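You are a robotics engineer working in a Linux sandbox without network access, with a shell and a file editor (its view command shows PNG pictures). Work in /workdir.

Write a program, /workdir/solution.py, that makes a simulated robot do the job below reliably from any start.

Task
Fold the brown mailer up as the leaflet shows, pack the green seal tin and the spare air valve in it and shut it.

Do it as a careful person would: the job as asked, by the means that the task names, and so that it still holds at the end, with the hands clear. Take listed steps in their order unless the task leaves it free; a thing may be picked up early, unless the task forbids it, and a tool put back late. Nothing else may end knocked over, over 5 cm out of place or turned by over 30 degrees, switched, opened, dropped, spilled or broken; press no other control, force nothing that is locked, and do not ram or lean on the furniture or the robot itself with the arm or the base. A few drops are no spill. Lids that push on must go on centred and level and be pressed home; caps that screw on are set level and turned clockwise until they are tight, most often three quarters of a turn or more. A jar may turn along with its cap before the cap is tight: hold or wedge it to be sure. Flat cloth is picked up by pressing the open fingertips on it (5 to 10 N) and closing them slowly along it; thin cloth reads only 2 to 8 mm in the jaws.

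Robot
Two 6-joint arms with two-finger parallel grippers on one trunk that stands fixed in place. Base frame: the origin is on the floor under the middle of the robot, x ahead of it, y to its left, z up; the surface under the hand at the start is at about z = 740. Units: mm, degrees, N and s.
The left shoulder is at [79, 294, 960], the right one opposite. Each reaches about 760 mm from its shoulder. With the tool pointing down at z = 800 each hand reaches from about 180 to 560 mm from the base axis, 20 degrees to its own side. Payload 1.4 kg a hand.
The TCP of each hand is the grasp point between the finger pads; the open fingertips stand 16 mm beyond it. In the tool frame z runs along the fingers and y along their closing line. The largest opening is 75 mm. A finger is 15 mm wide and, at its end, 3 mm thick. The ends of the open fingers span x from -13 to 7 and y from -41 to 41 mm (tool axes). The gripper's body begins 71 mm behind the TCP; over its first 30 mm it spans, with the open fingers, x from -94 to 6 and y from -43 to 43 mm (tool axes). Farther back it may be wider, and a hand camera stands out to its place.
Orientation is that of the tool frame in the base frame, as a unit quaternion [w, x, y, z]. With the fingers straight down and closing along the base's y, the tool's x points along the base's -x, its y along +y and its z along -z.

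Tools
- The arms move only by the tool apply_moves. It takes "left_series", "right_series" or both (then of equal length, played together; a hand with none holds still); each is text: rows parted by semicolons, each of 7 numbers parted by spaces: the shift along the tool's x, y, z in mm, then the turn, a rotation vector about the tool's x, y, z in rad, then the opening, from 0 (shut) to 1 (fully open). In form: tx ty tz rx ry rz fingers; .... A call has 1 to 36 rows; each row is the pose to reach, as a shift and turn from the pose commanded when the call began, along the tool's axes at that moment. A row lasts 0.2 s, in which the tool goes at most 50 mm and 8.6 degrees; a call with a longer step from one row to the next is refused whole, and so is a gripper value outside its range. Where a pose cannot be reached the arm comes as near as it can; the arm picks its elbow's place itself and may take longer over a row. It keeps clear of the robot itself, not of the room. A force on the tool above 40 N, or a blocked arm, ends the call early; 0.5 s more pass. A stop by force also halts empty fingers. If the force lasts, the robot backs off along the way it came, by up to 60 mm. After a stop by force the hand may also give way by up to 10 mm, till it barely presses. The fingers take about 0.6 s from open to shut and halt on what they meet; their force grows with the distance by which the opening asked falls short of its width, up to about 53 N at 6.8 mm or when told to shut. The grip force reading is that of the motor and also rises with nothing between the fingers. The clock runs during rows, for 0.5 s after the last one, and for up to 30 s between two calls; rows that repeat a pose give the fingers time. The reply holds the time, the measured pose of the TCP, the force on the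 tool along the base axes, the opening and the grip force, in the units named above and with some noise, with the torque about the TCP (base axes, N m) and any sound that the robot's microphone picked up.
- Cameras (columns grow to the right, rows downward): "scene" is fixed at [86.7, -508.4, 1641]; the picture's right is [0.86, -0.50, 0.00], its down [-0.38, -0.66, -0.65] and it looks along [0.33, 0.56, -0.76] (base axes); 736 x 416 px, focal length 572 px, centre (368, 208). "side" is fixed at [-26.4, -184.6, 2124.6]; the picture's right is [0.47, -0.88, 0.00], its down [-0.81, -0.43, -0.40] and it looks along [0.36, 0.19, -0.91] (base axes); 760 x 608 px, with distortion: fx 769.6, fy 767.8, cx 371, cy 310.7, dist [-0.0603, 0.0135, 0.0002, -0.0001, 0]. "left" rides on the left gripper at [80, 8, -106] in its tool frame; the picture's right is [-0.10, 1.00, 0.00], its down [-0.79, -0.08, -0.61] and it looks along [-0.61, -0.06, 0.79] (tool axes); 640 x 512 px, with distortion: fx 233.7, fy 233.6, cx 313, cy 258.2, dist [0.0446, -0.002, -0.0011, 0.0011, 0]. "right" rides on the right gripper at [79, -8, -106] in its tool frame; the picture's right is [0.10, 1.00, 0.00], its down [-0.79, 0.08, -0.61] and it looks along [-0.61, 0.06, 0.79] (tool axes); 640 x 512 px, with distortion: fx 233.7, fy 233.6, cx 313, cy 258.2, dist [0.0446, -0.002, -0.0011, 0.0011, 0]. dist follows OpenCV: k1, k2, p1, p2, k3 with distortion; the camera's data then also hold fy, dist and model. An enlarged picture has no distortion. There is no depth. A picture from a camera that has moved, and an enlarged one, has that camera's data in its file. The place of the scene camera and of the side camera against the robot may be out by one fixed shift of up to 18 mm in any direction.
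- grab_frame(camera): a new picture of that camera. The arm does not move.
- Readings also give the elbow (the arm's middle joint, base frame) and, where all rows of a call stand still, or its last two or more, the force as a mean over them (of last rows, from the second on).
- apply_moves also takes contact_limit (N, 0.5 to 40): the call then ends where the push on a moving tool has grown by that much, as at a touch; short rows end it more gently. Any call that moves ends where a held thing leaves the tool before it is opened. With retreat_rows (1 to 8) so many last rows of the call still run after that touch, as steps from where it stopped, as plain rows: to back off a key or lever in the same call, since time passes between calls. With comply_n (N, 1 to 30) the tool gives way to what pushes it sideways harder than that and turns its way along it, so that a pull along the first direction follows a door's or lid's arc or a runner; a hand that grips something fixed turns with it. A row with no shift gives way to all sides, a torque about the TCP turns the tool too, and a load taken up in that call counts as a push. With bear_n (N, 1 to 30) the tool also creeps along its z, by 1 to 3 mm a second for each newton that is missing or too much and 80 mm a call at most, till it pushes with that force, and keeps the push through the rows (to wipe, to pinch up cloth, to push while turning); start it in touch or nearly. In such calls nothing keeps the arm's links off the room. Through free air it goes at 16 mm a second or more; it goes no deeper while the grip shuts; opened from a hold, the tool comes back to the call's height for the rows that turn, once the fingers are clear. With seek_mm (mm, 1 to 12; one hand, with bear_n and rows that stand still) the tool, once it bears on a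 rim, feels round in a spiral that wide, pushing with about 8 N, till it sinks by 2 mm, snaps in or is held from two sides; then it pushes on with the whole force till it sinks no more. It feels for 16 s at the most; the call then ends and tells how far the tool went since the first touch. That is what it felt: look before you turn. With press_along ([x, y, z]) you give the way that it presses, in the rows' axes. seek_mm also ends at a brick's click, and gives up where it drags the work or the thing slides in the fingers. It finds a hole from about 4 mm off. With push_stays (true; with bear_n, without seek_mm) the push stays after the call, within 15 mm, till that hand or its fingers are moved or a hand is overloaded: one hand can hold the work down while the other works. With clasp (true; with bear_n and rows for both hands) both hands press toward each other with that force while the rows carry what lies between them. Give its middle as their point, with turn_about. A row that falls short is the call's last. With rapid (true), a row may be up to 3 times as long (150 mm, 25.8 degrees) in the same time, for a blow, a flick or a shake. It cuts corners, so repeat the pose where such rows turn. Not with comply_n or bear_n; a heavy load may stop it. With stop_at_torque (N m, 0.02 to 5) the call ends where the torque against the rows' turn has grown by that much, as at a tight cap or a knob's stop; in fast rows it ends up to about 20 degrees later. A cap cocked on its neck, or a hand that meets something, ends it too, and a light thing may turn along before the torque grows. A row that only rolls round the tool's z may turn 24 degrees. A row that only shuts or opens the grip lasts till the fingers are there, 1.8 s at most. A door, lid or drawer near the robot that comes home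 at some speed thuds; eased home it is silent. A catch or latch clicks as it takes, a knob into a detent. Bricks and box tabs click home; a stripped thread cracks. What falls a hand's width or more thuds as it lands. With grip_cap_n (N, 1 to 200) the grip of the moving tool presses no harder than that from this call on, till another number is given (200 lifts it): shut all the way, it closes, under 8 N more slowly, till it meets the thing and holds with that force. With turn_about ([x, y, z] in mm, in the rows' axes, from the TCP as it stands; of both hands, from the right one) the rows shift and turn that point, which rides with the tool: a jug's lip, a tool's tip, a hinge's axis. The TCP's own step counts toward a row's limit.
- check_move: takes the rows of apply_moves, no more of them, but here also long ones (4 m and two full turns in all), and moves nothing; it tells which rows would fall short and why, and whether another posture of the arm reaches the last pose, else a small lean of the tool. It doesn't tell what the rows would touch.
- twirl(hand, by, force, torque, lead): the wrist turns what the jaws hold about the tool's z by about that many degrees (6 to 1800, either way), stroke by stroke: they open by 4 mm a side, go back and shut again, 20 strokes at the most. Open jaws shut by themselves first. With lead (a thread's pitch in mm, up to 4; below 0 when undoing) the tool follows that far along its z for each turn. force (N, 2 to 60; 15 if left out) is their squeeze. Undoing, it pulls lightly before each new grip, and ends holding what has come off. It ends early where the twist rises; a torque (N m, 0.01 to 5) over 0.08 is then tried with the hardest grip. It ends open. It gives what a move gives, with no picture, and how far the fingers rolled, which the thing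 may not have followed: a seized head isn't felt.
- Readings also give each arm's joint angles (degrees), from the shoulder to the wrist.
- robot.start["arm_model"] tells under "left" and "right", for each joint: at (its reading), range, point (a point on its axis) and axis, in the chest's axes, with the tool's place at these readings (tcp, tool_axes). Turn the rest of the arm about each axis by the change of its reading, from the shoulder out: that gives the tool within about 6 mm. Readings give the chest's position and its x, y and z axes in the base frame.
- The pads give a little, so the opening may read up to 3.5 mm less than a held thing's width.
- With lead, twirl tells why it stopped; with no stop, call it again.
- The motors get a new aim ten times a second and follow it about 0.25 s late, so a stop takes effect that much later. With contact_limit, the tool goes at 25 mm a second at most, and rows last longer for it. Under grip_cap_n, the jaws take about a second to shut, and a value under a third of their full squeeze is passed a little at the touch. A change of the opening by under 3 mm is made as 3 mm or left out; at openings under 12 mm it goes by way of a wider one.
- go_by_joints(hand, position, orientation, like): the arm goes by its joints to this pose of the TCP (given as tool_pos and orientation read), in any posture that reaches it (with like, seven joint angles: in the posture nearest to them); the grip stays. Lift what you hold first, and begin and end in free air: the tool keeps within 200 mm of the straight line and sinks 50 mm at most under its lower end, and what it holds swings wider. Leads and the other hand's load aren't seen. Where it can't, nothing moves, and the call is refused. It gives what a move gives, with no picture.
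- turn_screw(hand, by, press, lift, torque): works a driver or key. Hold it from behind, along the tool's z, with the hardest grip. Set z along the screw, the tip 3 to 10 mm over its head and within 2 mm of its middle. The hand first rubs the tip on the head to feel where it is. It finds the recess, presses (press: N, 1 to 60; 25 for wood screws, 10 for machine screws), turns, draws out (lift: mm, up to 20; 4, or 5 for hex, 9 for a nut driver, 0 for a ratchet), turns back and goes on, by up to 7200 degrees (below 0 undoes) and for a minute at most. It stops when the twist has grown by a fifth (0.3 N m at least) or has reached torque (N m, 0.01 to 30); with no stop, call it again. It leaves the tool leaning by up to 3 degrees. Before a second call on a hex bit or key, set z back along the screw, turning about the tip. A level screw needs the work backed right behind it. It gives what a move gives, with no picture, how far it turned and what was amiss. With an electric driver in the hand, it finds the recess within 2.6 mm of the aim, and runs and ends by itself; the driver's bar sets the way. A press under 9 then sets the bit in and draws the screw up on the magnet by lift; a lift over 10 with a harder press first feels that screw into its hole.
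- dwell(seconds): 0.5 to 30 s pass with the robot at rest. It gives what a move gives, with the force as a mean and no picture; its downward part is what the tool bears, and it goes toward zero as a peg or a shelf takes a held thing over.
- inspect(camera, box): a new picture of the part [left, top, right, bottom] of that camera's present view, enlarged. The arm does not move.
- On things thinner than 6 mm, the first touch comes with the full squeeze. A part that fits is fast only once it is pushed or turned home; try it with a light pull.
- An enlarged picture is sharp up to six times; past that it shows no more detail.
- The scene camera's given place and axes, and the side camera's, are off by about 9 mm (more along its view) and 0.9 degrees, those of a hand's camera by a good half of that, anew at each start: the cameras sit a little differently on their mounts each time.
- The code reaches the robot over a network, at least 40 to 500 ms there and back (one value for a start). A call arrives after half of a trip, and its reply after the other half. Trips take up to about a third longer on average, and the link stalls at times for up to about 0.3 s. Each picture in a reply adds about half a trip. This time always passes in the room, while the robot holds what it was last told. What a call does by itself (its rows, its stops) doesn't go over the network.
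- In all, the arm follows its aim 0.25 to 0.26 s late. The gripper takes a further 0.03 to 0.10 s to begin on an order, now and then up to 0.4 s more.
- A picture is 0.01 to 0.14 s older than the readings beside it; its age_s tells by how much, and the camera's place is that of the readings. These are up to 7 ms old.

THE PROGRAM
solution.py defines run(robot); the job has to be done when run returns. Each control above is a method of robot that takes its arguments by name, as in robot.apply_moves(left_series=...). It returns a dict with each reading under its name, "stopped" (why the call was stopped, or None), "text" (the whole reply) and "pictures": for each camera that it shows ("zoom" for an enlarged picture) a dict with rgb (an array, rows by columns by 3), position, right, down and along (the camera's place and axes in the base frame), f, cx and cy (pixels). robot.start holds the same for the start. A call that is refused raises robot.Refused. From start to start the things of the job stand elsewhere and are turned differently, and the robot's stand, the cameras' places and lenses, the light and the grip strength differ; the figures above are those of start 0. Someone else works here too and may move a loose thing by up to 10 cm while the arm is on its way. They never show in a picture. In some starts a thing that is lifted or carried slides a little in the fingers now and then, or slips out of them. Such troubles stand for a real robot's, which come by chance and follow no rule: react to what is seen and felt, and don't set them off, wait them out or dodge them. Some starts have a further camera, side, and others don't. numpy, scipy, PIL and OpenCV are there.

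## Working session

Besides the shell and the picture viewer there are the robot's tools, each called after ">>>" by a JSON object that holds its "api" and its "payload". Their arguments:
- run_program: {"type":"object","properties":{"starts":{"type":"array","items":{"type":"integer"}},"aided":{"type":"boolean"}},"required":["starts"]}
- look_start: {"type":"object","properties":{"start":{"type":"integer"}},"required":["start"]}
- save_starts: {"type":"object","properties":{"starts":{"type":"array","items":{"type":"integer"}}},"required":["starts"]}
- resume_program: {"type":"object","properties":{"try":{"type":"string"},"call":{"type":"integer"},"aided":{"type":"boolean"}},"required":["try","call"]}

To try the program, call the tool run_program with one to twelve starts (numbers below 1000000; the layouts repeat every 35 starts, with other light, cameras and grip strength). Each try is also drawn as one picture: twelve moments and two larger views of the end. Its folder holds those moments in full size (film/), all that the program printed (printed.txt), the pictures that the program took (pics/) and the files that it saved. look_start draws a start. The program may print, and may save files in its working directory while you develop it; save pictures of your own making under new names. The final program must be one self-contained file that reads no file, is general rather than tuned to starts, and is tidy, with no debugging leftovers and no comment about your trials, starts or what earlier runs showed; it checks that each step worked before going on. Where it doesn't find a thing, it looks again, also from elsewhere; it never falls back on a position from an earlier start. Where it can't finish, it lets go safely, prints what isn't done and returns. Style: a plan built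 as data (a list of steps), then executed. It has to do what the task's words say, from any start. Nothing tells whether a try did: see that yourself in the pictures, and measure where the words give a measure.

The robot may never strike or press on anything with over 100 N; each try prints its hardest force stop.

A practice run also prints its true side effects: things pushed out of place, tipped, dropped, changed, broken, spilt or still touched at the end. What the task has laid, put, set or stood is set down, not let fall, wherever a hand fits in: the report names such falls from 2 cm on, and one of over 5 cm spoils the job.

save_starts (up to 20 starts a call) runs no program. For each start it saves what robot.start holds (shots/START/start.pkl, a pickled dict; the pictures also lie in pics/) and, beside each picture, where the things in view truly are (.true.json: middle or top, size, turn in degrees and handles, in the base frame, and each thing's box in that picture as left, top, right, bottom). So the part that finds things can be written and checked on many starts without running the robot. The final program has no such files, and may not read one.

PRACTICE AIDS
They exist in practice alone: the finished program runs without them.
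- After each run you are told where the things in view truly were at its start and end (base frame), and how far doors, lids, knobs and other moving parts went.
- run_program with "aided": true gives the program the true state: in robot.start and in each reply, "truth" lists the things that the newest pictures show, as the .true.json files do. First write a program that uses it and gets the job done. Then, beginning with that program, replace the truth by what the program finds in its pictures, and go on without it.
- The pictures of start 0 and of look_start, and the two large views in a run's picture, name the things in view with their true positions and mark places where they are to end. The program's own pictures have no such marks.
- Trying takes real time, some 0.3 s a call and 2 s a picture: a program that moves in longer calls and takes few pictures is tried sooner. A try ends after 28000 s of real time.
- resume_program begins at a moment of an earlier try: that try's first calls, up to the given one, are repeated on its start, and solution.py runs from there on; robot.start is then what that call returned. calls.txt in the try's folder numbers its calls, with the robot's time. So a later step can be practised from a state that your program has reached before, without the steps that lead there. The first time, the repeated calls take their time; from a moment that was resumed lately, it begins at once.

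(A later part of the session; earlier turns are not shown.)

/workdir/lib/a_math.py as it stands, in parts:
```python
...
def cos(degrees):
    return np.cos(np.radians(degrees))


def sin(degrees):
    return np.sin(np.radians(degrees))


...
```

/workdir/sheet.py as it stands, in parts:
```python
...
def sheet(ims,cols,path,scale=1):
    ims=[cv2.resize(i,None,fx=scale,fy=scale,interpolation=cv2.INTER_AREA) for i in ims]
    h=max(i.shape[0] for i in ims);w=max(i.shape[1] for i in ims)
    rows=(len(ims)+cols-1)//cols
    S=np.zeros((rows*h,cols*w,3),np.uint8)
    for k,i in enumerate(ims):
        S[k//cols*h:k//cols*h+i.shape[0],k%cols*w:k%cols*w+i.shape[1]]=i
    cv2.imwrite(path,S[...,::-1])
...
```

```bash
cd /workdir; cat lib/c_view.py lib/d_mailer.py lib/e_eyes.py
```

```text
# ---------------------------------------------------------------- pictures

MOUNT_SPREAD = vec(5, 5, 5, 0.5, 0.5, 0.5)
FINGER_DEPTH = vec(1.7, 0, -2.9, 0, 0, 0)
FINGER_SLANT = vec((-10.8, 10.9), (-14.6, 6.9), (-20.1, -0.1), (-25.8, -9.1), (-32.3, -19.1), (-38.2, -28.1), (-43.1, -35.1))
FINGER_BACK = vec((2.4, 11.9), (3.6, 4.9), (5.0, -3.1), (6.4, -11.1), (9.5, -19.1), (13.7, -29.1), (17.8, -39.1), (21.5, -48.1))


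class View:
    """A picture with its camera's lens and place."""

    def __init__(self, picture):
        self.rgb = cv2.GaussianBlur(np.asarray(picture["rgb"], np.float32), (0, 0), 0.6)
        self.focal = vec(picture["f"], picture.get("fy", picture["f"]))
        self.centre = vec(picture["cx"], picture["cy"])
        self.dist = vec(*picture.get("dist", (0, 0, 0, 0, 0)))
        self.p = vec(*picture["position"])
        u, _, v = np.linalg.svd(np.c_[picture["right"], picture["down"], picture["along"]])
        self.R = u @ v

    def project(self, points, place=None):
        p, R = place or (self.p, self.R)
        local = (points - p) @ R
        depth = np.maximum(local[..., 2], 1e-3)
        x, y = np.clip(local[..., 0] / depth, -2.5, 2.5), np.clip(local[..., 1] / depth, -2.5, 2.5)
        k1, k2, p1, p2, k3 = self.dist
        r2 = x * x + y * y
        k = 1 + r2 * (k1 + r2 * (k2 + r2 * k3))
        bent = x * k + 2 * p1 * x * y + p2 * (r2 + 2 * x * x), y * k + p1 * (r2 + 2 * y * y) + 2 * p2 * x * y
        return np.stack(bent, -1) * self.focal + self.centre

    def sample(self, image, uv):
        return map_coordinates(image, [uv[..., 1], uv[..., 0]], order=1, cval=np.nan)

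    def normals(self, points, tangents, place=None):
        uv = self.project(points, place)
        along = unit(self.project(points + tangents, place) - uv)
        return uv, np.c_[-along[:, 1], along[:, 0]]


def peaks(scores, offsets, least):
    """For each row, the offset of its best score to a part of a step, and whether it counts."""
    scores = np.nan_to_num(scores)
    best = scores.argmax(1)
    at, rows = np.clip(best, 1, scores.shape[1] - 2), np.arange(len(best))
    a, b, c = scores[rows, at - 1], scores[rows, at], scores[rows, at + 1]
    part = np.clip(0.5 * (a - c) / np.minimum(a - 2 * b + c, -1e-6), -0.5, 0.5)
    return offsets[at] + part * (offsets[1] - offsets[0]), (b > least) & (at == best)


def refine(residuals, x, mean, information, scale, rounds=3):
    """Robust Gauss-Newton steps under a Gaussian prior; gives the estimate and its information."""
    for _ in range(rounds):
        r = residuals(x)
        J = np.array([(residuals(x + 0.01 * e) - r) / 0.01 for e in np.eye(len(x))]).T
        weight = 1 / (scale ** 2 + r ** 2)
        H = J.T @ (J * weight[:, None]) + information
        x = x - np.linalg.solve(H, J.T @ (weight * r) + information @ (x - mean))
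    return x, H


def displaced(place, change):
    p, R = place
    return p + change[:3], turn(np.radians(change[3:6])) @ R


def finger_outline(gap):
    points, tangents = [], []
    for side in (-1, 1):
        slant = np.c_[FINGER_SLANT[:, 0], np.full(len(FINGER_SLANT), side * gap / 2), FINGER_SLANT[:, 1]]
        back = np.c_[np.full(len(FINGER_BACK), 7.0), side * (gap / 2 + FINGER_BACK[:, 0]), FINGER_BACK[:, 1]]
        for line, sense in ((slant, side), (back, -side)):
            for a, b in zip(line, line[1:]):
                points += [a + f * (b - a) for f in (0.125, 0.375, 0.625, 0.875)]
                tangents += [sense * unit(b - a)] * 4
        points += [vec(7, side * (gap / 2 + y), 14.7) for y in (1.2, 1.4, 1.6, 1.8)]
        tangents += [vec(0, -1, 0)] * 4
    return np.array(points), np.array(tangents)


def fit_mount(view, nominal, gap):
    """How the hand camera really sits, from the outline of the open fingers; None if they aren't clear."""
    points, tangents = finger_outline(gap)
    light, mount = view.rgb.max(2), np.zeros(6)
    for reach in (22, 12, 6, 3, 2):
        uv, normals = view.normals(points, tangents, displaced(nominal, mount))
        offsets = np.arange(-reach - 3, reach + 3.1, 0.5)
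        line = view.sample(light, uv[:, None] + normals[:, None] * offsets[:, None])
        dark_inside = line[:, 2:-10] < np.minimum(100, 0.7 * line[:, 10:-2])
        shift, found = peaks((line[:, 7:-5] - line[:, 5:-7]) * dark_inside, offsets[6:-6], 12)
        seen = uv + normals * shift[:, None]

        def residuals(x):
            return ((view.project(points, displaced(nominal, x)) - seen) * normals).sum(1)[found]

        mount, _ = refine(residuals, mount, 0, np.diag(MOUNT_SPREAD ** -2.0), reach / 5)
    return mount + FINGER_DEPTH if found.sum() > 85 and np.median(abs(residuals(mount))) < 0.35 else None


# ---------------------------------------------------------------- the mailer
# Its frame: origin on the table under the middle of the base, x to its right, y toward the lid.

BOARD = 3.0


def blank_panels():
    """Name -> (parent, point on the crease, axis of folding up, outline in the flat blank, creased sides)."""
    def both(half):
        return half + [(-x, y) for x, y in half[::-1]]

    panels = {
        "base": (None, (0, 0), (1, 0), both([(93.3, -51.5), (93.3, 51.5)]), {0, 1, 2, 3}),
        "front": ("base", (0, -51.5), (-1, 0), both([(10.7, -112.8), (91, -112.8), (91, -51.5)]), {1, 2, 3, 5}),
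        "back": ("base", (0, 51.5), (1, 0), both([(91, 51.5), (91, 113.4)]), {0, 1, 2, 3}),
        "lid": ("back", (0, 112.5), (1, 0), both([(83, 112.5), (83, 213.6)]), {0, 1, 2, 3}),
        "flap": ("lid", (0, 212), (1, 0), both([(77.8, 212), (77.8, 249), (75.3, 258.6), (67.8, 265.8), (58, 268.4)]), {9}),
    }
    ear = [(90, 55.2), (134.5, 55.2), (138, 58.7), (138, 95.2), (113.6, 109.3), (90, 110.8)]
    wing = [(82, 116.5), (91.5, 117.6), (101, 120.7), (110, 127.4), (121, 139.3), (134.6, 158.8), (134.6, 188.5), (82, 207.3)]
    for hand, s in (("left", -1), ("right", 1)):
        for name, parent, hinge, outline, creased in (
                ("front ear", "front", 90, [(x, -y) for x, y in ear], {5}),
                ("back ear", "back", 90, ear, {5}),
                ("wing", "lid", 82, wing, {7}),
                ("outer", "base", 93.3, [(93.3, -53.2), (155, -53.2), (155, 53.2), (93.3, 53.2)], {1, 3}),
                ("top", hand + " outer", 154.4, [(154.4, -48.8), (161.1, -48.8), (161.1, 48.8), (154.4, 48.8)], {0, 1, 2, 3}),
                ("inner", hand + " top", 161.1, [(161.1, -48.6), (221, -46.1), (221, -11), (221, 11), (221, 46.1), (161.1, 48.6)], {2, 5})):
            panels[f"{hand} {name}"] = parent, (s * hinge, 0), (0, -s), [(s * x, y) for x, y in outline], creased
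    return panels


PANELS = blank_panels()


def edge_samples(outline, creased, step=5.0):
    """Points along a panel's sides, with the direction that has the panel on its left, and which are cut."""
    corners = np.c_[np.array(outline, float), np.zeros(len(outline))]
    ahead = np.roll(corners, -1, 0)
    sense = np.sign(np.cross(corners, ahead)[:, 2].sum())
    rows = []
    for i, (a, b) in enumerate(zip(corners, ahead)):
        length = np.linalg.norm(b - a)
        if length >= 9:
            for f in np.linspace(3, length - 3, max(1, int(length / step))) / length:
                rows.append(np.r_[a + f * (b - a), sense * (b - a) / length, i not in creased])
    return np.array(rows)


EDGES = {name: edge_samples(panel[3], panel[4]) for name, panel in PANELS.items()}


class Mailer:
    """Where the mailer lies and how far each crease is folded."""

    def __init__(self, x, y, yaw):
        self.place = vec(x, y, yaw)
        self.angles = dict.fromkeys(PANELS, 0.0)

    @property
    def axes(self):
        return about(UP, self.place[2])

    def point(self, x, y, z):
        return vec(*self.place[:2], TABLE) + self.axes @ vec(x, y, z)

    def local(self, point):
        return (point - self.point(0, 0, 0)) @ self.axes

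    def pose(self, point, along, back, gap=None, of=TIP, push=(0, 0, 0)):
        """A tool pose from the fingertip's place, the fingers' direction and the camera's side."""
        return Pose(self.point(*point), self.axes @ frame(along, back), gap, of, self.axes @ push)

    def frames(self):
        """For each panel, the turn and shift that take the flat blank's middle plane to its place."""
        frames = {None: (self.axes, self.point(0, 0, BOARD / 2))}
        for name, (parent, hinge, axis, _, _) in PANELS.items():
            (R, p), hinge, fold = frames[parent], vec(*hinge, 0), about((*axis, 0), self.angles[name])
            frames[name] = R @ fold, p + R @ (hinge - fold @ hinge)
        return frames


def blank_outline(mailer):
    """Points and tangents of the flat blank's upper edge, but for the narrow slits."""
    rows = np.concatenate([edges[edges[:, 6] > 0] for edges in EDGES.values()])
    rows = rows[~((abs(abs(rows[:, 1]) - 54.2) < 1.5) & (abs(rows[:, 0]) < 140))]
    return mailer.point(0, 0, BOARD) + rows[:, :3] @ mailer.axes.T, rows[:, 3:6] @ mailer.axes.T


def fit_on_blank(view, place, mailer, reaches):
    """The camera's true place over the flat blank, as a change of the given one, with its information."""
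    points, tangents = blank_outline(mailer)
    red, blue = view.rgb[..., 0], view.rgb[..., 2]
    warmth = (red - blue) / (red + blue + 20)
    change, prior = np.zeros(6), np.diag(vec(30, 30, 30, 10, 10, 10) ** -2.0)
    for reach in reaches:
        uv, normals = view.normals(points, tangents, displaced(place, change))
        offsets = np.arange(-reach - 4, reach + 4.1, 0.5)
        spots = uv[:, None] + normals[:, None] * offsets[:, None]
        light, tint = view.sample(red, spots), view.sample(warmth, spots)
        card_to_table = (tint[:, 2:-14] > 0.08) & (tint[:, 16:] < -0.04)
        shift, found = peaks((light[:, 7:-9] - light[:, 9:-7]) * card_to_table, offsets[8:-8], 8)
        seen = uv + normals * shift[:, None]
        if found.sum() < 40:
            return None

        def residuals(x):
            return ((view.project(points, displaced(place, x)) - seen) * normals).sum(1)[found]

        change, information = refine(residuals, change, 0, prior, reach / 6)
    return (change, information) if np.median(abs(residuals(change))) < 0.45 else None


# ---------------------------------------------------------------- the hands' cameras

class Eyes:
    """Takes pictures with the hands' cameras and calibrates the arms on the flat blank."""

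    def __init__(self, body):
        self.body = body
        self.nominal = {}
        self.sightings = []

    def look(self, hand):
        """A picture whose camera stands where the calibration puts it, and the motor angles."""
        view, arm = View(self.body.robot.grab_frame(camera=hand)["pictures"][hand]), self.body.arms[hand]
        if hand not in self.nominal:
            p, R = self.body.reading(hand)
            self.nominal[hand] = R.T @ (view.p - p), R.T @ view.R
        R = view.R @ self.nominal[hand][1].T
        view.q = arm.solve(view.p - R @ self.nominal[hand][0], R)
        view.p, view.R = self.camera(hand, view.q)
        return view

    def camera(self, hand, q, calibration=None):
        arm = self.body.arms[hand]
        p, R = arm.true_pose(q, calibration)
        offset, axes = displaced(self.nominal[hand], arm.mount)
        return p + R @ offset, R @ axes

    def find_mount(self, hand, view):
        mount = fit_mount(view, self.nominal[hand], self.body.gap(hand))
        if mount is not None:
            self.body.arms[hand].mount = mount
            view.p, view.R = self.camera(hand, view.q)
        return mount is not None

    def sight_blank(self, hand, view, mailer):
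        """Adds one picture of the flat blank to the calibration."""
        known = sum(sighting[0] == hand for sighting in self.sightings)
        fit = fit_on_blank(view, (view.p, view.R), mailer, (25, 14, 7, 4, 3) if known < 4 else (12, 6, 3, 3))
        if fit is None:
            return False
        p, R = displaced((view.p, view.R), fit[0])
        spread = np.linalg.inv(fit[1]) + np.diag(vec(0.5, 0.5, 0.5, 0.15, 0.15, 0.15) ** 2)
        weight = np.linalg.cholesky(np.linalg.inv(spread)).T
        self.sightings.append((hand, view.q, mailer.local(p), mailer.axes.T @ R, weight))
        self.calibrate(mailer)
        return True

    def calibrate(self, mailer):
        arms, count = self.body.arms, len(CALIBRATION_SPREAD)

        def residuals(x):
            blank, misses = Mailer(*x[2 * count:]), []
            for hand, q, place, axes, weight in self.sightings:
                p, R = self.camera(hand, q, x[count * HANDS.index(hand):][:count])
                miss = np.r_[p - blank.point(*place), np.degrees(rotvec(R @ (blank.axes @ axes).T))]
                misses.append(weight @ miss)
            return np.concatenate(misses) / 3

        x = np.r_[arms["left"].calibration, arms["right"].calibration, mailer.place]
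        spread = np.r_[CALIBRATION_SPREAD, CALIBRATION_SPREAD, 50, 50, 20]
        x, _ = refine(residuals, x, np.r_[np.zeros(2 * count), mailer.place], np.diag(spread ** -2.0) / 9, 1.0, 2)
        arms["left"].calibration, arms["right"].calibration, mailer.place = x[:count], x[count:2 * count], x[2 * count:]
        self.miss = residuals(x).reshape(-1, 6) * 3
```

```bash
cd /workdir; cat lib/dev.py src/x6.py dry.py clear.py mk.py
```

```text
# ---------------------------------------------------------------- development only
import pickle, base64
np.set_printoptions(precision=1, suppress=True, linewidth=200)
TN = {'front wall': 'front', 'back wall': 'back', 'tuck flap': 'flap'}
def short(n):
    n = n.replace('brown mailer ', '')
    return TN.get(n, n.replace(' wall top', ' top').replace(' lid wing', ' wing').replace(' wall', ''))
def abbr(n): return ''.join(w[0] for w in n.split()).upper() if ' ' in n else n
class Spy:
    """wraps the robot: counts calls, keeps the truth, says when rows fall short"""
    def __init__(s, robot, calls=0):
        s.r = robot; s.start = robot.start; s.Refused = robot.Refused; s.truth = {}; s.fresh = set(); s.calls = calls; s.clock = 0; s.check = False; s.keep(robot.start); s.log = []
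    def keep(s, r):
        if r.get('truth'): s.fresh = {short(t['name']) for t in r['truth']}
        for t in r.get('truth', []): s.truth[short(t['name'])] = t
        s.clock = r.get('clock', s.clock)
        return r
    def __getattr__(s, name):
        def call(**kw):
            s.calls += 1
            r = s.keep(getattr(s.r, name)(**kw))
            if r.get('stopped'): print('   STOP', s.calls, r['stopped'][:110])
            if name == 'apply_moves' and 'short' in r['text']: print('   SHORT', s.calls, [l for l in r['text'].split('\n') if 'short' in l][0][:200])
            return r
        return call
    def angles(s, *names):
        return ' '.join(f"{abbr(n)}={s.truth[n]['now']:.0f}" + ('' if n in s.fresh else '?') for n in names if n in s.truth)
    def now(s, n): return s.truth[n]['now']
    def where(s):
        t = s.truth['brown mailer']; return f"{t['centre']} {t['yaw']}"
_rows = Body.rows
def rows_checked(self, paths, step, swing):
    rows = _rows(self, paths, step, swing)
    for h, row in rows.items():
        Q = np.array([q for q, *_ in row]); sl = np.minimum(Q - JOINT_LOW, JOINT_HIGH - Q)
        if sl.min() < 0: print('   LIMIT', h, 'joint', sl.min(0).argmin() + 1, Q[sl.min(1).argmin()])
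    return rows
Body.rows = rows_checked
def checkpoint(name, spy, **things):
    body = things['body']; body.robot = None; reply = body.reply; body.reply = {k: v for k, v in reply.items() if k != 'pictures'}
    import copy
    state = {k: flat(v) for k, v in things.items()}
    pickle.dump((spy.calls, state), open(f'ck_{name}.pkl', 'wb')); body.robot = spy
    print('CHECKPOINT', name, 'call', spy.calls)
def flat(o):
    if isinstance(o, (Body, Arm, Eyes, Mailer, Pose)): return ('obj', type(o).__name__, {k: flat(v) for k, v in o.__dict__.items() if k not in ('robot', 'body', 'eyes')})
    if isinstance(o, dict): return {k: flat(v) for k, v in o.items()}
    return o
def unflat(o):
    if isinstance(o, tuple) and len(o) == 3 and isinstance(o[0], str) and o[0] == 'obj':
        c = globals()[o[1]]; x = c.__new__(c); x.__dict__.update({k: unflat(v) for k, v in o[2].items()}); return x
    if isinstance(o, dict): return {k: unflat(v) for k, v in o.items()}
    return o
def restore(robot):
    calls, state = pickle.loads(base64.b64decode(STATE)); state = unflat(state); spy = Spy(robot, calls)
    for a in state['body'].arms.values(): a.__dict__.setdefault('of', TIP)
    state['body'].robot = spy; state['eyes'].body = state['body']
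    return spy, state['body'], state['eyes'], state['mailer']
def DOWNW(yaw=0, tilt_y=0, tilt_x=0):
    """tool pointing down, leaning toward +y / +x by so many degrees, camera turned by yaw from -x"""
    return about((1, 0, 0), tilt_y) @ about((0, 1, 0), -tilt_x) @ about(UP, yaw) @ np.diag([-1., 1, -1])
def dev_calibrate(robot):
    spy = Spy(robot); body = Body(spy); eyes = Eyes(body)
    t = spy.truth['brown mailer']; mailer = Mailer(*t['centre'][:2], t['yaw']); c = mailer.point(0, 0, 0)
    park = lambda s: Pose(vec(320, s * 330, 880), DOWNW(), 75)
    body.jump('left', park(1)); body.jump('right', park(-1))
    for h, s in (('right', -1), ('left', 1)):
        L = [(0, 20, 110, 0, 0, 0), (0, 40, 50, -45, 0, 0), (-20, 40, 50, 0, 35, 0), (0, 20, 50, 90, 30, 0), (0, 40, 50, 60, 0, 0), (20, 40, 50, 0, -5, 35), (-60, 70, 50, 20, -15, -5)]
        for i, (x, y, z, yaw, ty, tx) in enumerate(L):
            body.move({h: Pose(vec(min(c[0], 410) + x, s * max(y + s * c[1], y - 20), TABLE + z), DOWNW(-s * yaw, -s * ty, tx), 75)}, step=40, swing=True, hold=1)
            v = eyes.look(h)
            if i == 0 and not eyes.find_mount(h, v): print('no mount')
            if not eyes.sight_blank(h, v, mailer): print('no fit', h, i)
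        body.move({h: [body.aimed(h).moved((0, 0, 50)), park(s).moved(gap=0)]}, step=40, swing=True)
    print('miss', eyes.miss.std(0), 'mailer', mailer.place, spy.where())
    checkpoint('cal', spy, body=body, eyes=eyes, mailer=mailer)
    return spy, body, eyes, mailer
def begin(robot):
    return restore(robot) if STATE else dev_calibrate(robot)
DRY = False
def run(robot):
    spy, body, eyes, m = begin(robot)
    def st(tag,h='right'):
        eyes.look(h); print(tag, m.local(body.pose('right').tip), np.round(body.reply['right_wrist_force']), round(body.reply['left_wrist_force'][2]), spy.angles('back','lid','front','right front ear','left front ear'), spy.where())
    hold=lambda x,y,z,f=0,n=0,t=20: m.pose((x,y,z),(sin(t),0.1,-cos(t)),(-.3,-1,0),0,push=(0,-n,-f))
    tip=lambda y,z,u=0,n=0,f=0,x=25,t=0: m.pose((x,y,z),(-sin(t),sin(u),-cos(u)*cos(t)),(1,0,0),0,of=vec(-1,-3,16),push=(0,n,-f))
    H=(10,85)
    body.move({'right':tip(-119,60),'left':hold(*H,60)},step=40,swing=True)
    body.move({'right':[tip(-119,10),tip(-119,-2.5)],'left':[hold(*H,12),hold(*H,3,4)]},step=6)
    body.move({'left':hold(*H,3,13)},step=3)
    z=m.local(body.pose('right').tip)[2]
    arc=lambda a,r=164.3,u=0,n=0,rad=0: tip(51.5-r*cos(a),z+r*sin(a),u,n+rad*cos(a),rad*sin(a))
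    body.move({'right':[tip(-113,z-2,0,4,1),tip(-113,z-2,0,9,1)],'left':[hold(*H,3,13,1),hold(*H,3,13,3)]},step=3); st('pre')
    body.move({'right':arc(1.3,n=9)},step=1)
    body.move({'right':[arc(10,rad=8),arc(18,rad=7.5)]},step=5); st(18)
    body.move({'right':[arc(26,rad=7.5)]},step=5); st(26)
    body.move({'right':[arc(12,rad=4),arc(10,175)]},step=12); st('rest')
    body.move({'right':[tip(-119,8),tip(-119,z+1)]},step=8)
    body.move({'right':[tip(-110,z+1,0,4),arc(6,163,10,4),arc(14,158,30,3)]},step=5); st('2nd')
    for a in (30,45,58):
        body.move({'right':arc(a-4,145,35,1.5)},step=12); st(a)
    body.move({'right':[arc(30,150,35),arc(12,160,35),tip(-98,8,35,x=45)]},step=15); st('wait')
    m.angles['back']=24
    body.move({'left':[hold(*H,25),hold(-15,5,50,t=30)]},step=15); st('off')
    body.move({'left':[hold(-15,10,12,t=30),hold(-15,10,3,4,t=30),hold(-15,10,3,13,t=30)]},step=5); st('pressed')
    sw=lambda a,r,u,t,f: tip(-51.5-r*cos(a)-2*sin(a),1.5+r*sin(a)-2*cos(a),u,f*sin(a),-f*cos(a),45,t)
    for a,r,u,t,f in ((25,45,35,0,3),(45,45,30,10,4),(70,42,15,20,4),(90,42,5,28,4)):
        body.move({'right':sw(a,r,u,t,f)},step=8); st(f's{a}')
    for a in (135,160,178,179):
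        body.move({'right':[sw(k,42,5,33,4 if a<179 or k<a else 14) for k in np.linspace(90,a,5)]},step=10); st(f'a{a}')
        body.move({'right':[sw(k,46,5,33,0) for k in np.linspace(a,60,5)]},step=15); st('   rel')
# development: plays solution.py kinematically and reports tight clearances.  usage: dry.py [x y yaw]
import sys,pickle,inspect
from clear import *
G={'__name__':'sol'}; exec(compile(open('/workdir/solution.py').read(),'solution.py','exec'),G); globals().update({k:v for k,v in G.items() if k[0]!='_'})
place=[float(v) for v in sys.argv[1:4]] or [410,-30,-90]
class Fake:
    start=pickle.load(open('/workdir/shots/5/start.pkl','rb')); Refused=Exception
class FakeSpy:
    truth={}; calls=0; fresh=set(); clock=0
    def angles(s,*a): return ''
    def where(s): return ''
    def now(s,n): return 0
    def __getattr__(s,n): return lambda **k: BODY.reply
def setreply(b,h):
    arm=b.arms[h]; p,R=arm.forward(arm.aim); x,y,z,w=Rotation.from_matrix(R).as_quat()
    b.reply[h+'_tool_pos']=p; b.reply[h+'_orientation']=[w,x,y,z]; b.reply[h+'_finger_gap']=75*arm.opening; b.reply['stopped']=None
def flatcloud(arm,q,opening):
    c=cloud(arm,*arm.true_pose(q),5*round(15*opening)); return np.concatenate(list(c.values())),np.concatenate([[k]*len(v) for k,v in c.items()])
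def panel_gap(P,skip=()):
    best=(1e9,None,None)
    for name,(R,p) in M.frames().items():
        if name is None or name in skip: continue
        L=(P-p)@R; o=np.array(PANELS[name][3],np.float32); lo,hi=o.min(0),o.max(0)
        d=np.linalg.norm(np.c_[np.maximum(0,np.maximum(lo-L[:,:2],L[:,:2]-hi)),np.maximum(0,abs(L[:,2])-1.5)],axis=1); i=d.argmin()
        if d[i]<best[0]: best=(d[i],name,i)
    return best
def play(self,sent,options):
    n=len(next(iter(sent.values()))); worst={}
    def note(k,v,lim,txt):
        if v<lim and v<worst.get(k,(1e9,))[0]: worst[k]=(v,txt)
    still={h:flatcloud(a,a.aim,a.opening) for h,a in self.arms.items() if h not in sent}
    for i in sorted(set(range(n-1,-1,-2))):
        C=dict(still)
        for h,row in sent.items():
            _,op,q,lead,push=row[i]; C[h]=P,K=flatcloud(self.arms[h],q,op)
            sl=np.minimum(q-JOINT_LOW,JOINT_HIGH-q); note(h[0]+'J',sl.min(),3,f'J{sl.argmin()+1} row {i}/{n}')
            m=K!='finger'; j=P[m,2].argmin(); note(h[0]+'table',P[m,2][j]-TABLE,12,K[m][j]); note(h[0]+'tipz',P[~m,2].min()-TABLE,-3,'')
            low=(P[:,2]<930)&(K!='fore')
            if low.any(): note(h[0]+'trunk',P[low,0].min()-150,15,'')
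            if i==n-1:
                d,name,j=panel_gap(P[m]); note(h[0]+'panel',d,6,f'{K[m][j]}-{name}')
        d,j=cKDTree(C['left'][0]).query(C['right'][0],distance_upper_bound=60); k=d.argmin()
        if d[k]<60: note('hands',d[k],25,f"{C['left'][1][j[k]]}-{C['right'][1][k]} row {i}/{n}")
    for h,row in sent.items():
        arm=self.arms[h]; arm.command,arm.opening,arm.aim,arm.lead,arm.push=row[-1]; setreply(self,h)
    ROWS[0]+=n+3
    if worst:
        fr=[f for f in inspect.stack() if f.filename=='solution.py' and f.function not in ('move','settle')]
        print('  DRY',fr[0].function,fr[0].lineno,'; '.join(f'{k} {v:.0f} {t}' for k,(v,t) in worst.items()))
    return True
ROWS=[0]
Body.play=play; Body.rows=G['_rows']; Eyes.look=lambda s,h:None
def jump(self,h,pose):
    arm=self.arms[h]; arm.aim=arm.motors(pose.p,pose.R); setreply(self,h); self.resync(h)
Body.jump=jump
def begin(robot):
    global BODY,M
    BODY=b=Body(robot); b.reply=dict(b.reply); b.robot=FakeSpy(); M=Mailer(*place)
    for h,s in (('left',1),('right',-1)): b.arms[h].opening=0; b.jump(h,Pose(vec(320,s*330,880),DOWNW(),0))
    return b.robot,b,Eyes(b),M
G['begin']=begin; G['checkpoint']=lambda *a,**k:None; G['print']=lambda *a,**k:None; G['DRY']=True
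G['run'](Fake()); print('dry time',ROWS[0]*0.2)
# development: point-cloud model of a hand and wrist, for clearances
import numpy as np
from scipy.spatial import cKDTree
def _box(x0,x1,y0,y1,z0,z1,s=6):
    g=np.meshgrid(*[np.linspace(a,b,max(2,int(abs(b-a)/s)+1)) for a,b in ((x0,x1),(y0,y1),(z0,z1))],indexing='ij')
    P=np.stack(g,-1); m=np.ones(P.shape[:3],bool); m[1:-1,1:-1,1:-1]=False; return P[m]
def _cyl(a,b,r,s=7):
    a,b=np.array(a,float),np.array(b,float); z=(b-a)/np.linalg.norm(b-a); x=np.cross(z,[.3,.5,.8]); x/=np.linalg.norm(x); y=np.cross(z,x)
    t=np.linspace(0,2*np.pi,int(6.3*r/s),endpoint=False); ring=np.cos(t)[:,None]*x+np.sin(t)[:,None]*y
    return np.concatenate([a+f*(b-a)+r*ring for f in np.linspace(0,1,int(np.linalg.norm(b-a)/s)+2)]+[c+k*r*ring for c in (a,b) for k in (.3,.65)])
def finger(gap,side):
    P=[]
    for z in np.arange(16,-49,-2.5):
        x0=np.interp(-z,[-16,-14,-3,16,32,41,45],[-8,-10,-20,-40,-60,-80,-100]); th=np.interp(-z,[-16,11,29,48],[3,6.4,14,21])
        for x in np.linspace(x0,7,max(3,int((7-x0)/4))):
            P+= [(x,side*gap/2,z),(x,side*(gap/2+th*np.interp(x,[x0,min(x0+25,-1)],[.5 if z<0 else 1,1])),z)]
    return np.array(P)
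def parts(hand,gap):
    cy=8 if hand=='left' else -8
    w=35+gap/2
    return {'finger':np.r_[finger(gap,1),finger(gap,-1)],'carriage':_box(-100,7,-w,w,-48,-60),'body':_box(-100,6,-43,43,-60,-85),
      'motor':_cyl((-44,0,-85),(-44,0,-195),29),'camera':np.r_[_box(64,96,cy-16,cy+16,-106,-138),_cyl((0,cy,-80),(70,cy,-122),6)]}
_cache={}
def cloud(arm,p,R,gap):
    key=(arm.hand,round(gap))
    if key not in _cache: _cache[key]=parts(arm.hand,gap)
    out={k:p+v@R.T for k,v in _cache[key].items()}
    q=arm.solve(p,R); pts,_=arm.chain(q)
    o=np.array([np.cos(np.radians(q[0])),np.sin(np.radians(q[0])),0]); ac=np.array([-o[1],o[0],0])
    lean=np.radians(q[1]+q[2]+q[3]); x=o*np.cos(lean)-np.array([0,0,1])*np.sin(lean)
    out['j5']=_cyl(pts[3]-30*x,pts[3]-85*x,30); out['j4']=_cyl(pts[2]-35*ac,pts[2]+35*ac,32); out['fore']=_cyl(pts[1],pts[2],33,12)
    return out
def nearest(A,B):
    best=(1e9,)
    for ka,a in A.items():
        t=cKDTree(a)
        for kb,b in B.items():
            if np.linalg.norm(a.mean(0)-b.mean(0))>350: continue
            d=t.query(b,distance_upper_bound=min(best[0],200))[0].min()
            if d<best[0]: best=(d,ka,kb)
    return best
import sys,base64,glob
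src=''.join(open(f).read() for f in sorted(glob.glob('/workdir/lib/[a-z]_*.py')))+open('/workdir/lib/dev.py').read()
if len(sys.argv)>2: src+='STATE=%r\n'%base64.b64encode(open(sys.argv[2],'rb').read())
else: src+='STATE=None\n'
open('/workdir/solution.py','w').write(src+open(sys.argv[1]).read())
```

```bash
cd /workdir; python3 mk.py src/x6.py runs/027_start5/ck_cal.pkl; python3 dry.py 429 -55 -80; ls runs | tail -20
```

```text
  DRY run 652 lJ -6 J3 row 15/16
  DRY run 653 lJ 2 J3 row 1/12
  DRY run 657 rtipz -4 ; hands 23 camera-j5 row 2/5
  DRY run 658 hands 24 camera-j5 row 1/6
  DRY run 675 hands 25 body-carriage row 0/9
  DRY run 674 hands 19 body-carriage row 10/11
  DRY run 675 hands 18 body-carriage row 0/9
  DRY run 674 hands 18 body-carriage row 10/11
  DRY run 675 hands 17 body-carriage row 1/10
dry time 57.800000000000004
020_start2
021_start2
021_start5
022_start5
023_start5
024_start3
024_start5
025_start5
026_start3
026_start5
027_start2
027_start3
027_start5
028_start5
029_start5
030_start5
031_start5
032_start17
033_start17
034_start17
```

View /workdir/start0/pics/000_side.png

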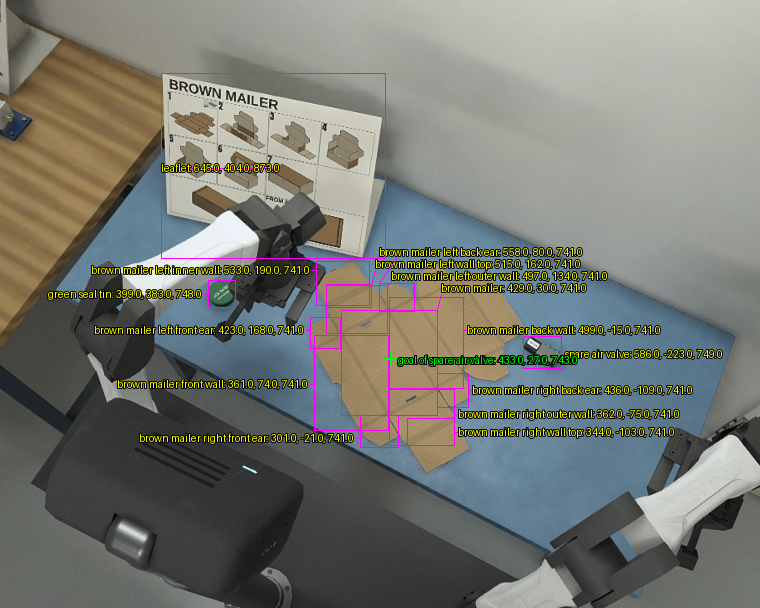

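```bash
cd /workdir; python3 - <<'E'
s=open('src/x6.py').read()
s=s.replace("(sin(t),0.1,-cos(t)),(-.3,-1,0)","(sin(t),0.22,-cos(t)),(-.5,-1,0)").replace("hold(*H,60)","hold(*H,40)").replace("hold(-15,5,50,t=30)","hold(-30,5,50,t=33)").replace("hold(-15,10,12,t=30),hold(-15,10,3,4,t=30),hold(-15,10,3,13,t=30)","hold(-30,10,12,t=33),hold(-30,10,3,4,t=33),hold(-30,10,3,13,t=33)")
open('src/x6.py','w').write(s)
E
python3 mk.py src/x6.py runs/027_start5/ck_cal.pkl; python3 dry.py 429 -55 -80
```

```text
  DRY run 657 rtipz -4 
  DRY run 660 hands 20 fore-j5 row 4/5
  DRY run 675 hands 24 body-carriage row 0/9
  DRY run 675 hands 24 body-carriage row 1/10
dry time 58.0
```

>>> {"api": "resume_program", "payload": {"try": "027_start5", "call": 32, "aided": true}}

```text
start 5: the program ran to its end; ended at 120 s after 51 calls; force stops 0; side effects: parcel is still touched; picture: runs/035_start5/film.png
truly, at the start (base frame, mm): brown mailer middle [429.0, -55.0, 741.0], turned -80.0 degrees; green seal tin middle [387.0, 261.0, 748.0], turned 145.0 degrees; brown mailer inside top [433.0, -54.0, 743.0], turned -80.0 degrees; spare air valve middle [538.0, -284.0, 749.0], turned 16.0 degrees; brown mailer left front ear middle [330.0, 41.0, 741.0], turned to -0.0 degrees (shut 90.0, open 0.0); brown mailer left wall top middle [401.0, 100.0, 741.0], turned to -0.0 degrees (shut 90.0, open 0.0); brown mailer left outer wall middle [407.0, 67.0, 741.0], turned to -0.0 degrees (shut 90.0, open 0.0); brown mailer left inner wall middle [395.0, 133.0, 741.0], turned to -0.0 degrees (shut 90.0, open 0.0); brown mailer front wall middle [348.0, -69.0, 741.0], turned to 0.0 degrees (shut 90.0, open 0.0); brown mailer left back ear middle [488.0, 70.0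, 741.0], turned to 0.0 degrees (shut 90.0, open 0.0); brown mailer back wall middle [510.0, -41.0, 741.0], turned to -0.0 degrees (shut 90.0, open 0.0); brown mailer right front ear middle [369.0, -180.0, 741.0], turned to -0.0 degrees (shut 90.0, open 0.0); brown mailer right outer wall middle [451.0, -177.0, 741.0], turned to -0.0 degrees (shut 90.0, open 0.0); brown mailer left lid wing middle [570.0, 76.0, 741.0], turned to 0.0 degrees (shut 90.0, open 0.0); brown mailer right inner wall middle [463.0, -243.0, 741.0], turned to -0.0 degrees (shut 90.0, open 0.0); brown mailer right wall top middle [457.0, -210.0, 741.0], turned to -0.0 degrees (shut 90.0, open 0.0)
truly, at the end (base frame, mm): brown mailer middle [433.0, -55.0, 741.0], turned -79.0 degrees; green seal tin middle [387.0, 261.0, 748.0], turned 145.0 degrees; brown mailer inside top [437.0, -54.0, 743.0], turned -79.0 degrees; spare air valve middle [538.0, -284.0, 749.0], turned 16.0 degrees; brown mailer right front ear middle [374.0, -180.0, 742.0], turned to 0.1 degrees (shut 90.0, open 0.0); brown mailer front wall middle [353.0, -70.0, 742.0], turned to 0.0 degrees (shut 90.0, open 0.0); brown mailer left outer wall middle [410.0, 67.0, 742.0], turned to 0.5 degrees (shut 90.0, open 0.0); brown mailer back wall middle [514.0, -40.0, 741.0], turned to 0.0 degrees (shut 90.0, open 0.0); brown mailer left front ear middle [333.0, 41.0, 742.0], turned to 0.1 degrees (shut 90.0, open 0.0); brown mailer left back ear middle [492.0, 71.0, 742.0], turned to 0.0 degrees (shut 90.0, open 0.0); brown mailer left wall top middle [404.0, 100.0, 742.0], turned to -0.0 degrees (shut 90.0, open 0.0); brown mailer right outer wall middle [455.0, -177.0, 742.0], turned to 0.6 degrees (shut 90.0, open 0.0);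 brown mailer right wall top middle [462.0, -210.0, 742.0], turned to -0.0 degrees (shut 90.0, open 0.0); brown mailer left inner wall middle [398.0, 133.0, 742.0], turned to -0.0 degrees (shut 90.0, open 0.0); brown mailer right inner wall middle [468.0, -242.0, 742.0], turned to -0.0 degrees (shut 90.0, open 0.0); brown mailer lid middle [593.0, -25.0, 741.0], turned to -0.0 degrees (shut 90.0, open 0.0)
truly, parts that move: brown mailer left front ear turns from 90 (shut) to 0 (open) degrees: -0 at the start, -0 to 0.1 on the way, 0.1 at the end; brown mailer left wall top turns from 90 (shut) to 0 (open) degrees: -0 at the start, -0 to -0 on the way, -0 at the end; brown mailer left outer wall turns from 90 (shut) to 0 (open) degrees: -0 at the start, -0 to 0.7 on the way, 0.5 at the end; brown mailer left inner wall turns from 90 (shut) to 0 (open) degrees: -0 at the start, -0 to -0 on the way, -0 at the end; brown mailer front wall turns from 90 (shut) to 0 (open) degrees: 0 at the start, -0.1 to 1.2 on the way, 0 at the end; brown mailer left back ear turns from 90 (shut) to 0 (open) degrees: 0 at the start, 0 to 0 on the way, 0 at the end; brown mailer back wall turns from 90 (shut) to 0 (open) degrees: -0 at the start, -0 to 1.5 on the way, 0 at the end; brown mailer right front ear turns from 90 (shut) to 0 (open) degrees: -0 at the start, -0 to 0.1 on the way, 0.1 at the end
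pre [  23.1 -108.2    1.3] [-8. -3.  3.] 27 back=-0 lid=0 front=-0 RFE=-0 LFE=-0 [429.0, -55.0, 742.0] -80.0
18 [ 18.4 -89.3  52.5] [-0.  2. -3.] 27 back=0 lid=0 front=-0 RFE=0 LFE=0 [429.0, -55.0, 742.0] -80.0
26 [ 15.3 -72.2  73.2] [-0.  0. -4.] 27 back=0 lid=0 front=-0 RFE=0 LFE=0 [429.0, -55.0, 742.0] -80.0
rest [  24.6 -120.2   29.5] [ 4.  3. -3.] 27 back=0 lid=0 front=-0 RFE=0 LFE=0 [429.0, -55.0, 742.0] -80.0
2nd [ 22.2 -97.9  40.6] [ 3.  3. -4.] 28 back=0 lid=0 front=1 RFE=0 LFE=0 [429.0, -55.0, 742.0] -80.0
30 [ 21.1 -72.9  67.9] [-1.  1. -4.] 28 back=0 lid=0 front=1 RFE=0 LFE=0 [429.0, -55.0, 742.0] -80.0
45 [ 22.1 -51.4 100.5] [-0.  1. -4.] 27 back=0 lid=0 front=1 RFE=0 LFE=0 [429.0, -55.0, 742.0] -80.0
58 [ 22.8 -29.1 120.3] [-4. -4.  0.] 28 back=0 lid=0 front=1 RFE=0 LFE=0? [429.0, -55.0, 742.0] -80.0
wait [  48.8 -103.6    6.3] [-10.   1.  15.] 27 back=0 lid=0 front=-0 RFE=0 LFE=0? [429.0, -55.0, 742.0] -80.0
off [ 47.6 -99.5   7. ] [-2. -0.  6.] -3 back=-0 lid=0 front=-0 RFE=0 LFE=0 [433.0, -54.0, 742.0] -79.0
pressed [ 47.5 -99.2   7. ] [-0.  0.  6.] 28 back=0 lid=0 front=0 RFE=0 LFE=0 [433.0, -54.0, 741.0] -79.0
s25 [ 40.9 -84.3  26.2] [-0.  0. -5.] 29 back=0 lid=0 front=0 RFE=0 LFE=0 [433.0, -54.0, 741.0] -79.0
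s45 [ 44.5 -70.2  43.6] [ 1.  2. -3.] 29 back=0 lid=0 front=0 RFE=0 LFE=0 [433.0, -54.0, 741.0] -79.0
s70 [ 41.4 -41.6  53. ] [-5. -3.  1.] 28 back=0 lid=0? front=0 RFE=0 LFE=0 [433.0, -54.0, 741.0] -79.0
s90 [ 43.7 -30.3  49.4] [-5. -2.  0.] 28 back=-0 lid=0? front=0 RFE=0 LFE=0 [433.0, -54.0, 741.0] -79.0
a135 [ 47.  -13.1  33.2] [-6.  0.  2.] 29 back=-0 lid=0? front=0 RFE=0 LFE=0 [433.0, -54.0, 741.0] -79.0
   rel [ 46.5 -77.8  40. ] [ 6.  1. -3.] 29 back=0 lid=0 front=0 RFE=0 LFE=0 [433.0, -54.0, 741.0] -79.0
a160 [45.4 -8.5 15.4] [-7. -1.  3.] 28 back=0 lid=0? front=0 RFE=0 LFE=0 [433.0, -54.0, 741.0] -79.0
   rel [ 45.9 -77.7  39.4] [ 6.  0. -3.] 28 back=0 lid=0 front=0 RFE=0 LFE=0 [433.0, -55.0, 741.0] -79.0
a178 [ 43.7 -12.3   5.6] [-7. -5. 14.] 28 back=0 lid=0? front=0 RFE=0 LFE=0 [433.0, -55.0, 741.0] -79.0
   rel [ 46.7 -79.2  39.7] [ 5.  1. -3.] 29 back=0 lid=-0 front=0 RFE=0 LFE=0 [433.0, -55.0, 741.0] -79.0
a179 [ 45.  -17.9   1.3] [-1. -6. 27.] 28 back=0 lid=-0? front=0 RFE=0 LFE=0 [433.0, -55.0, 741.0] -79.0
   rel [ 46.3 -81.   40.7] [ 6.  0. -2.] 28 back=0 lid=-0 front=0 RFE=0 LFE=0 [433.0, -55.0, 741.0] -79.0
```

```bash
cd /workdir; ls runs/035_start5/pics | head -40; cat sheet.py; tail -22 runs/035_start5/calls.txt | cut -c1-200
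```

```text
048_right.json
048_right.png
051_right.json
051_right.png
054_right.json
054_right.png
056_right.json
056_right.png
060_right.json
060_right.png
062_right.json
062_right.png
065_right.json
065_right.png
067_right.json
067_right.png
070_right.json
070_right.png
072_right.json
072_right.png
075_right.json
075_right.png
077_right.json
077_right.png
079_right.json
079_right.png
081_right.json
081_right.png
084_right.json
084_right.png
086_right.json
086_right.png
088_right.json
088_right.png
091_right.json
091_right.png
093_right.json
093_right.png
096_right.json
096_right.png
import pickle,numpy as np,cv2,sys
def sheet(ims,cols,path,scale=1):
    ims=[cv2.resize(i,None,fx=scale,fy=scale,interpolation=cv2.INTER_AREA) for i in ims]
    h=max(i.shape[0] for i in ims);w=max(i.shape[1] for i in ims)
    rows=(len(ims)+cols-1)//cols
    S=np.zeros((rows*h,cols*w,3),np.uint8)
    for k,i in enumerate(ims):
        S[k//cols*h:k//cols*h+i.shape[0],k%cols*w:k%cols*w+i.shape[1]]=i
    cv2.imwrite(path,S[...,::-1])
if __name__=='__main__':
  for cam in ['scene','side']:
    for b in range(0,35,12):
        ims=[]
        for s in range(b,min(35,b+12)):
            d=pickle.load(open(f'shots/{s}/start.pkl','rb'))
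            im=d['pictures'][cam]['rgb'].copy()
            cv2.putText(im,str(s),(10,30),0,1,(255,0,0),2)
            ims.append(im)
        sheet(ims,3 if cam=='scene' else 4,f'v/{cam}{b}.png',0.85 if cam=='scene' else 0.65)
62 93.8 s apply_moves
63 94.0 s grab_frame
64 95.4 s apply_moves
65 95.6 s grab_frame
66 96.9 s apply_moves
67 97.1 s grab_frame
68 98.9 s apply_moves
69 99.1 s grab_frame
70 101.6 s apply_moves
71 101.8 s grab_frame
72 104.8 s apply_moves
73 105.0 s grab_frame
74 107.6 s apply_moves
75 107.7 s grab_frame
76 110.7 s apply_moves
77 110.9 s grab_frame
78 113.5 s apply_moves
79 113.6 s grab_frame
80 116.6 s apply_moves
81 116.9 s grab_frame
82 119.7 s apply_moves
83 119.9 s grab_frame
```

View /workdir/runs/035_start5/film.png

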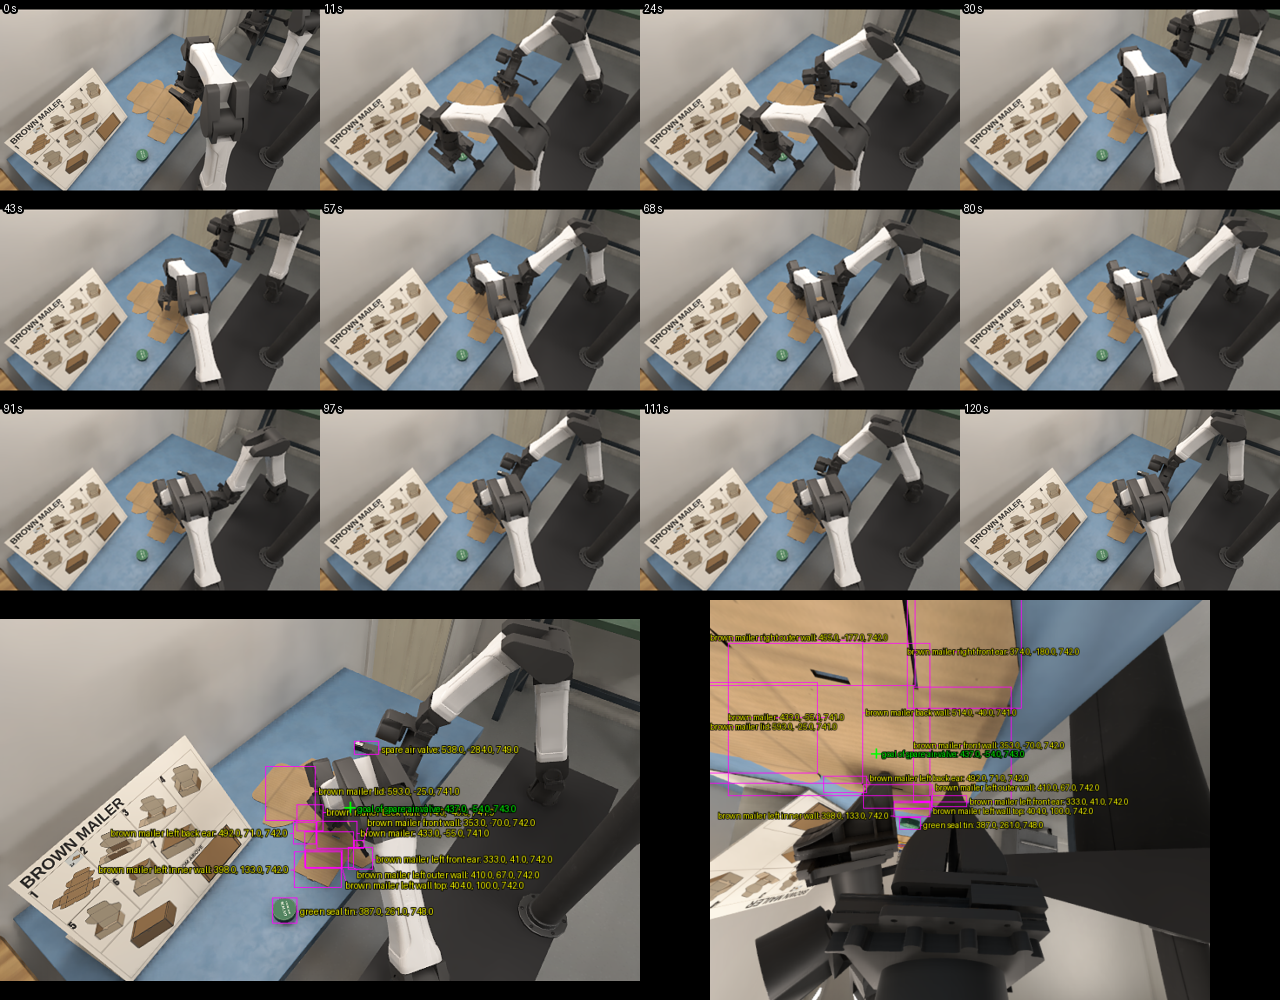

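```bash
cd /workdir; python3 - <<'E'
import cv2,numpy as np
from sheet import sheet
ims=[cv2.imread(f'runs/035_start5/pics/{n:03d}_right.png')[...,::-1] for n in (48,51,56,60)]
import glob; print(sorted(glob.glob('runs/035_start5/pics/*.png'))[:5])
sheet([i[150:400,170:470].copy() for i in ims],2,'v/a.png',2)
E
sed -n 33,52p runs/035_start5/calls.txt | cut -c1-150
```

```text
['runs/035_start5/pics/048_right.png', 'runs/035_start5/pics/051_right.png', 'runs/035_start5/pics/054_right.png', 'runs/035_start5/pics/056_right.png', 'runs/035_start5/pics/060_right.png']
33 57.1 s apply_moves
34 60.2 s apply_moves
35 61.3 s apply_moves
36 63.0 s apply_moves
37 63.2 s grab_frame
38 65.2 s apply_moves
39 67.9 s apply_moves
40 68.0 s grab_frame
41 69.8 s apply_moves
42 70.0 s grab_frame
43 72.0 s apply_moves
44 72.1 s grab_frame
45 73.7 s apply_moves
46 76.6 s apply_moves
47 76.8 s grab_frame
48 78.2 s apply_moves
49 78.3 s grab_frame
50 79.9 s apply_moves
51 80.1 s grab_frame
52 81.5 s apply_moves
```

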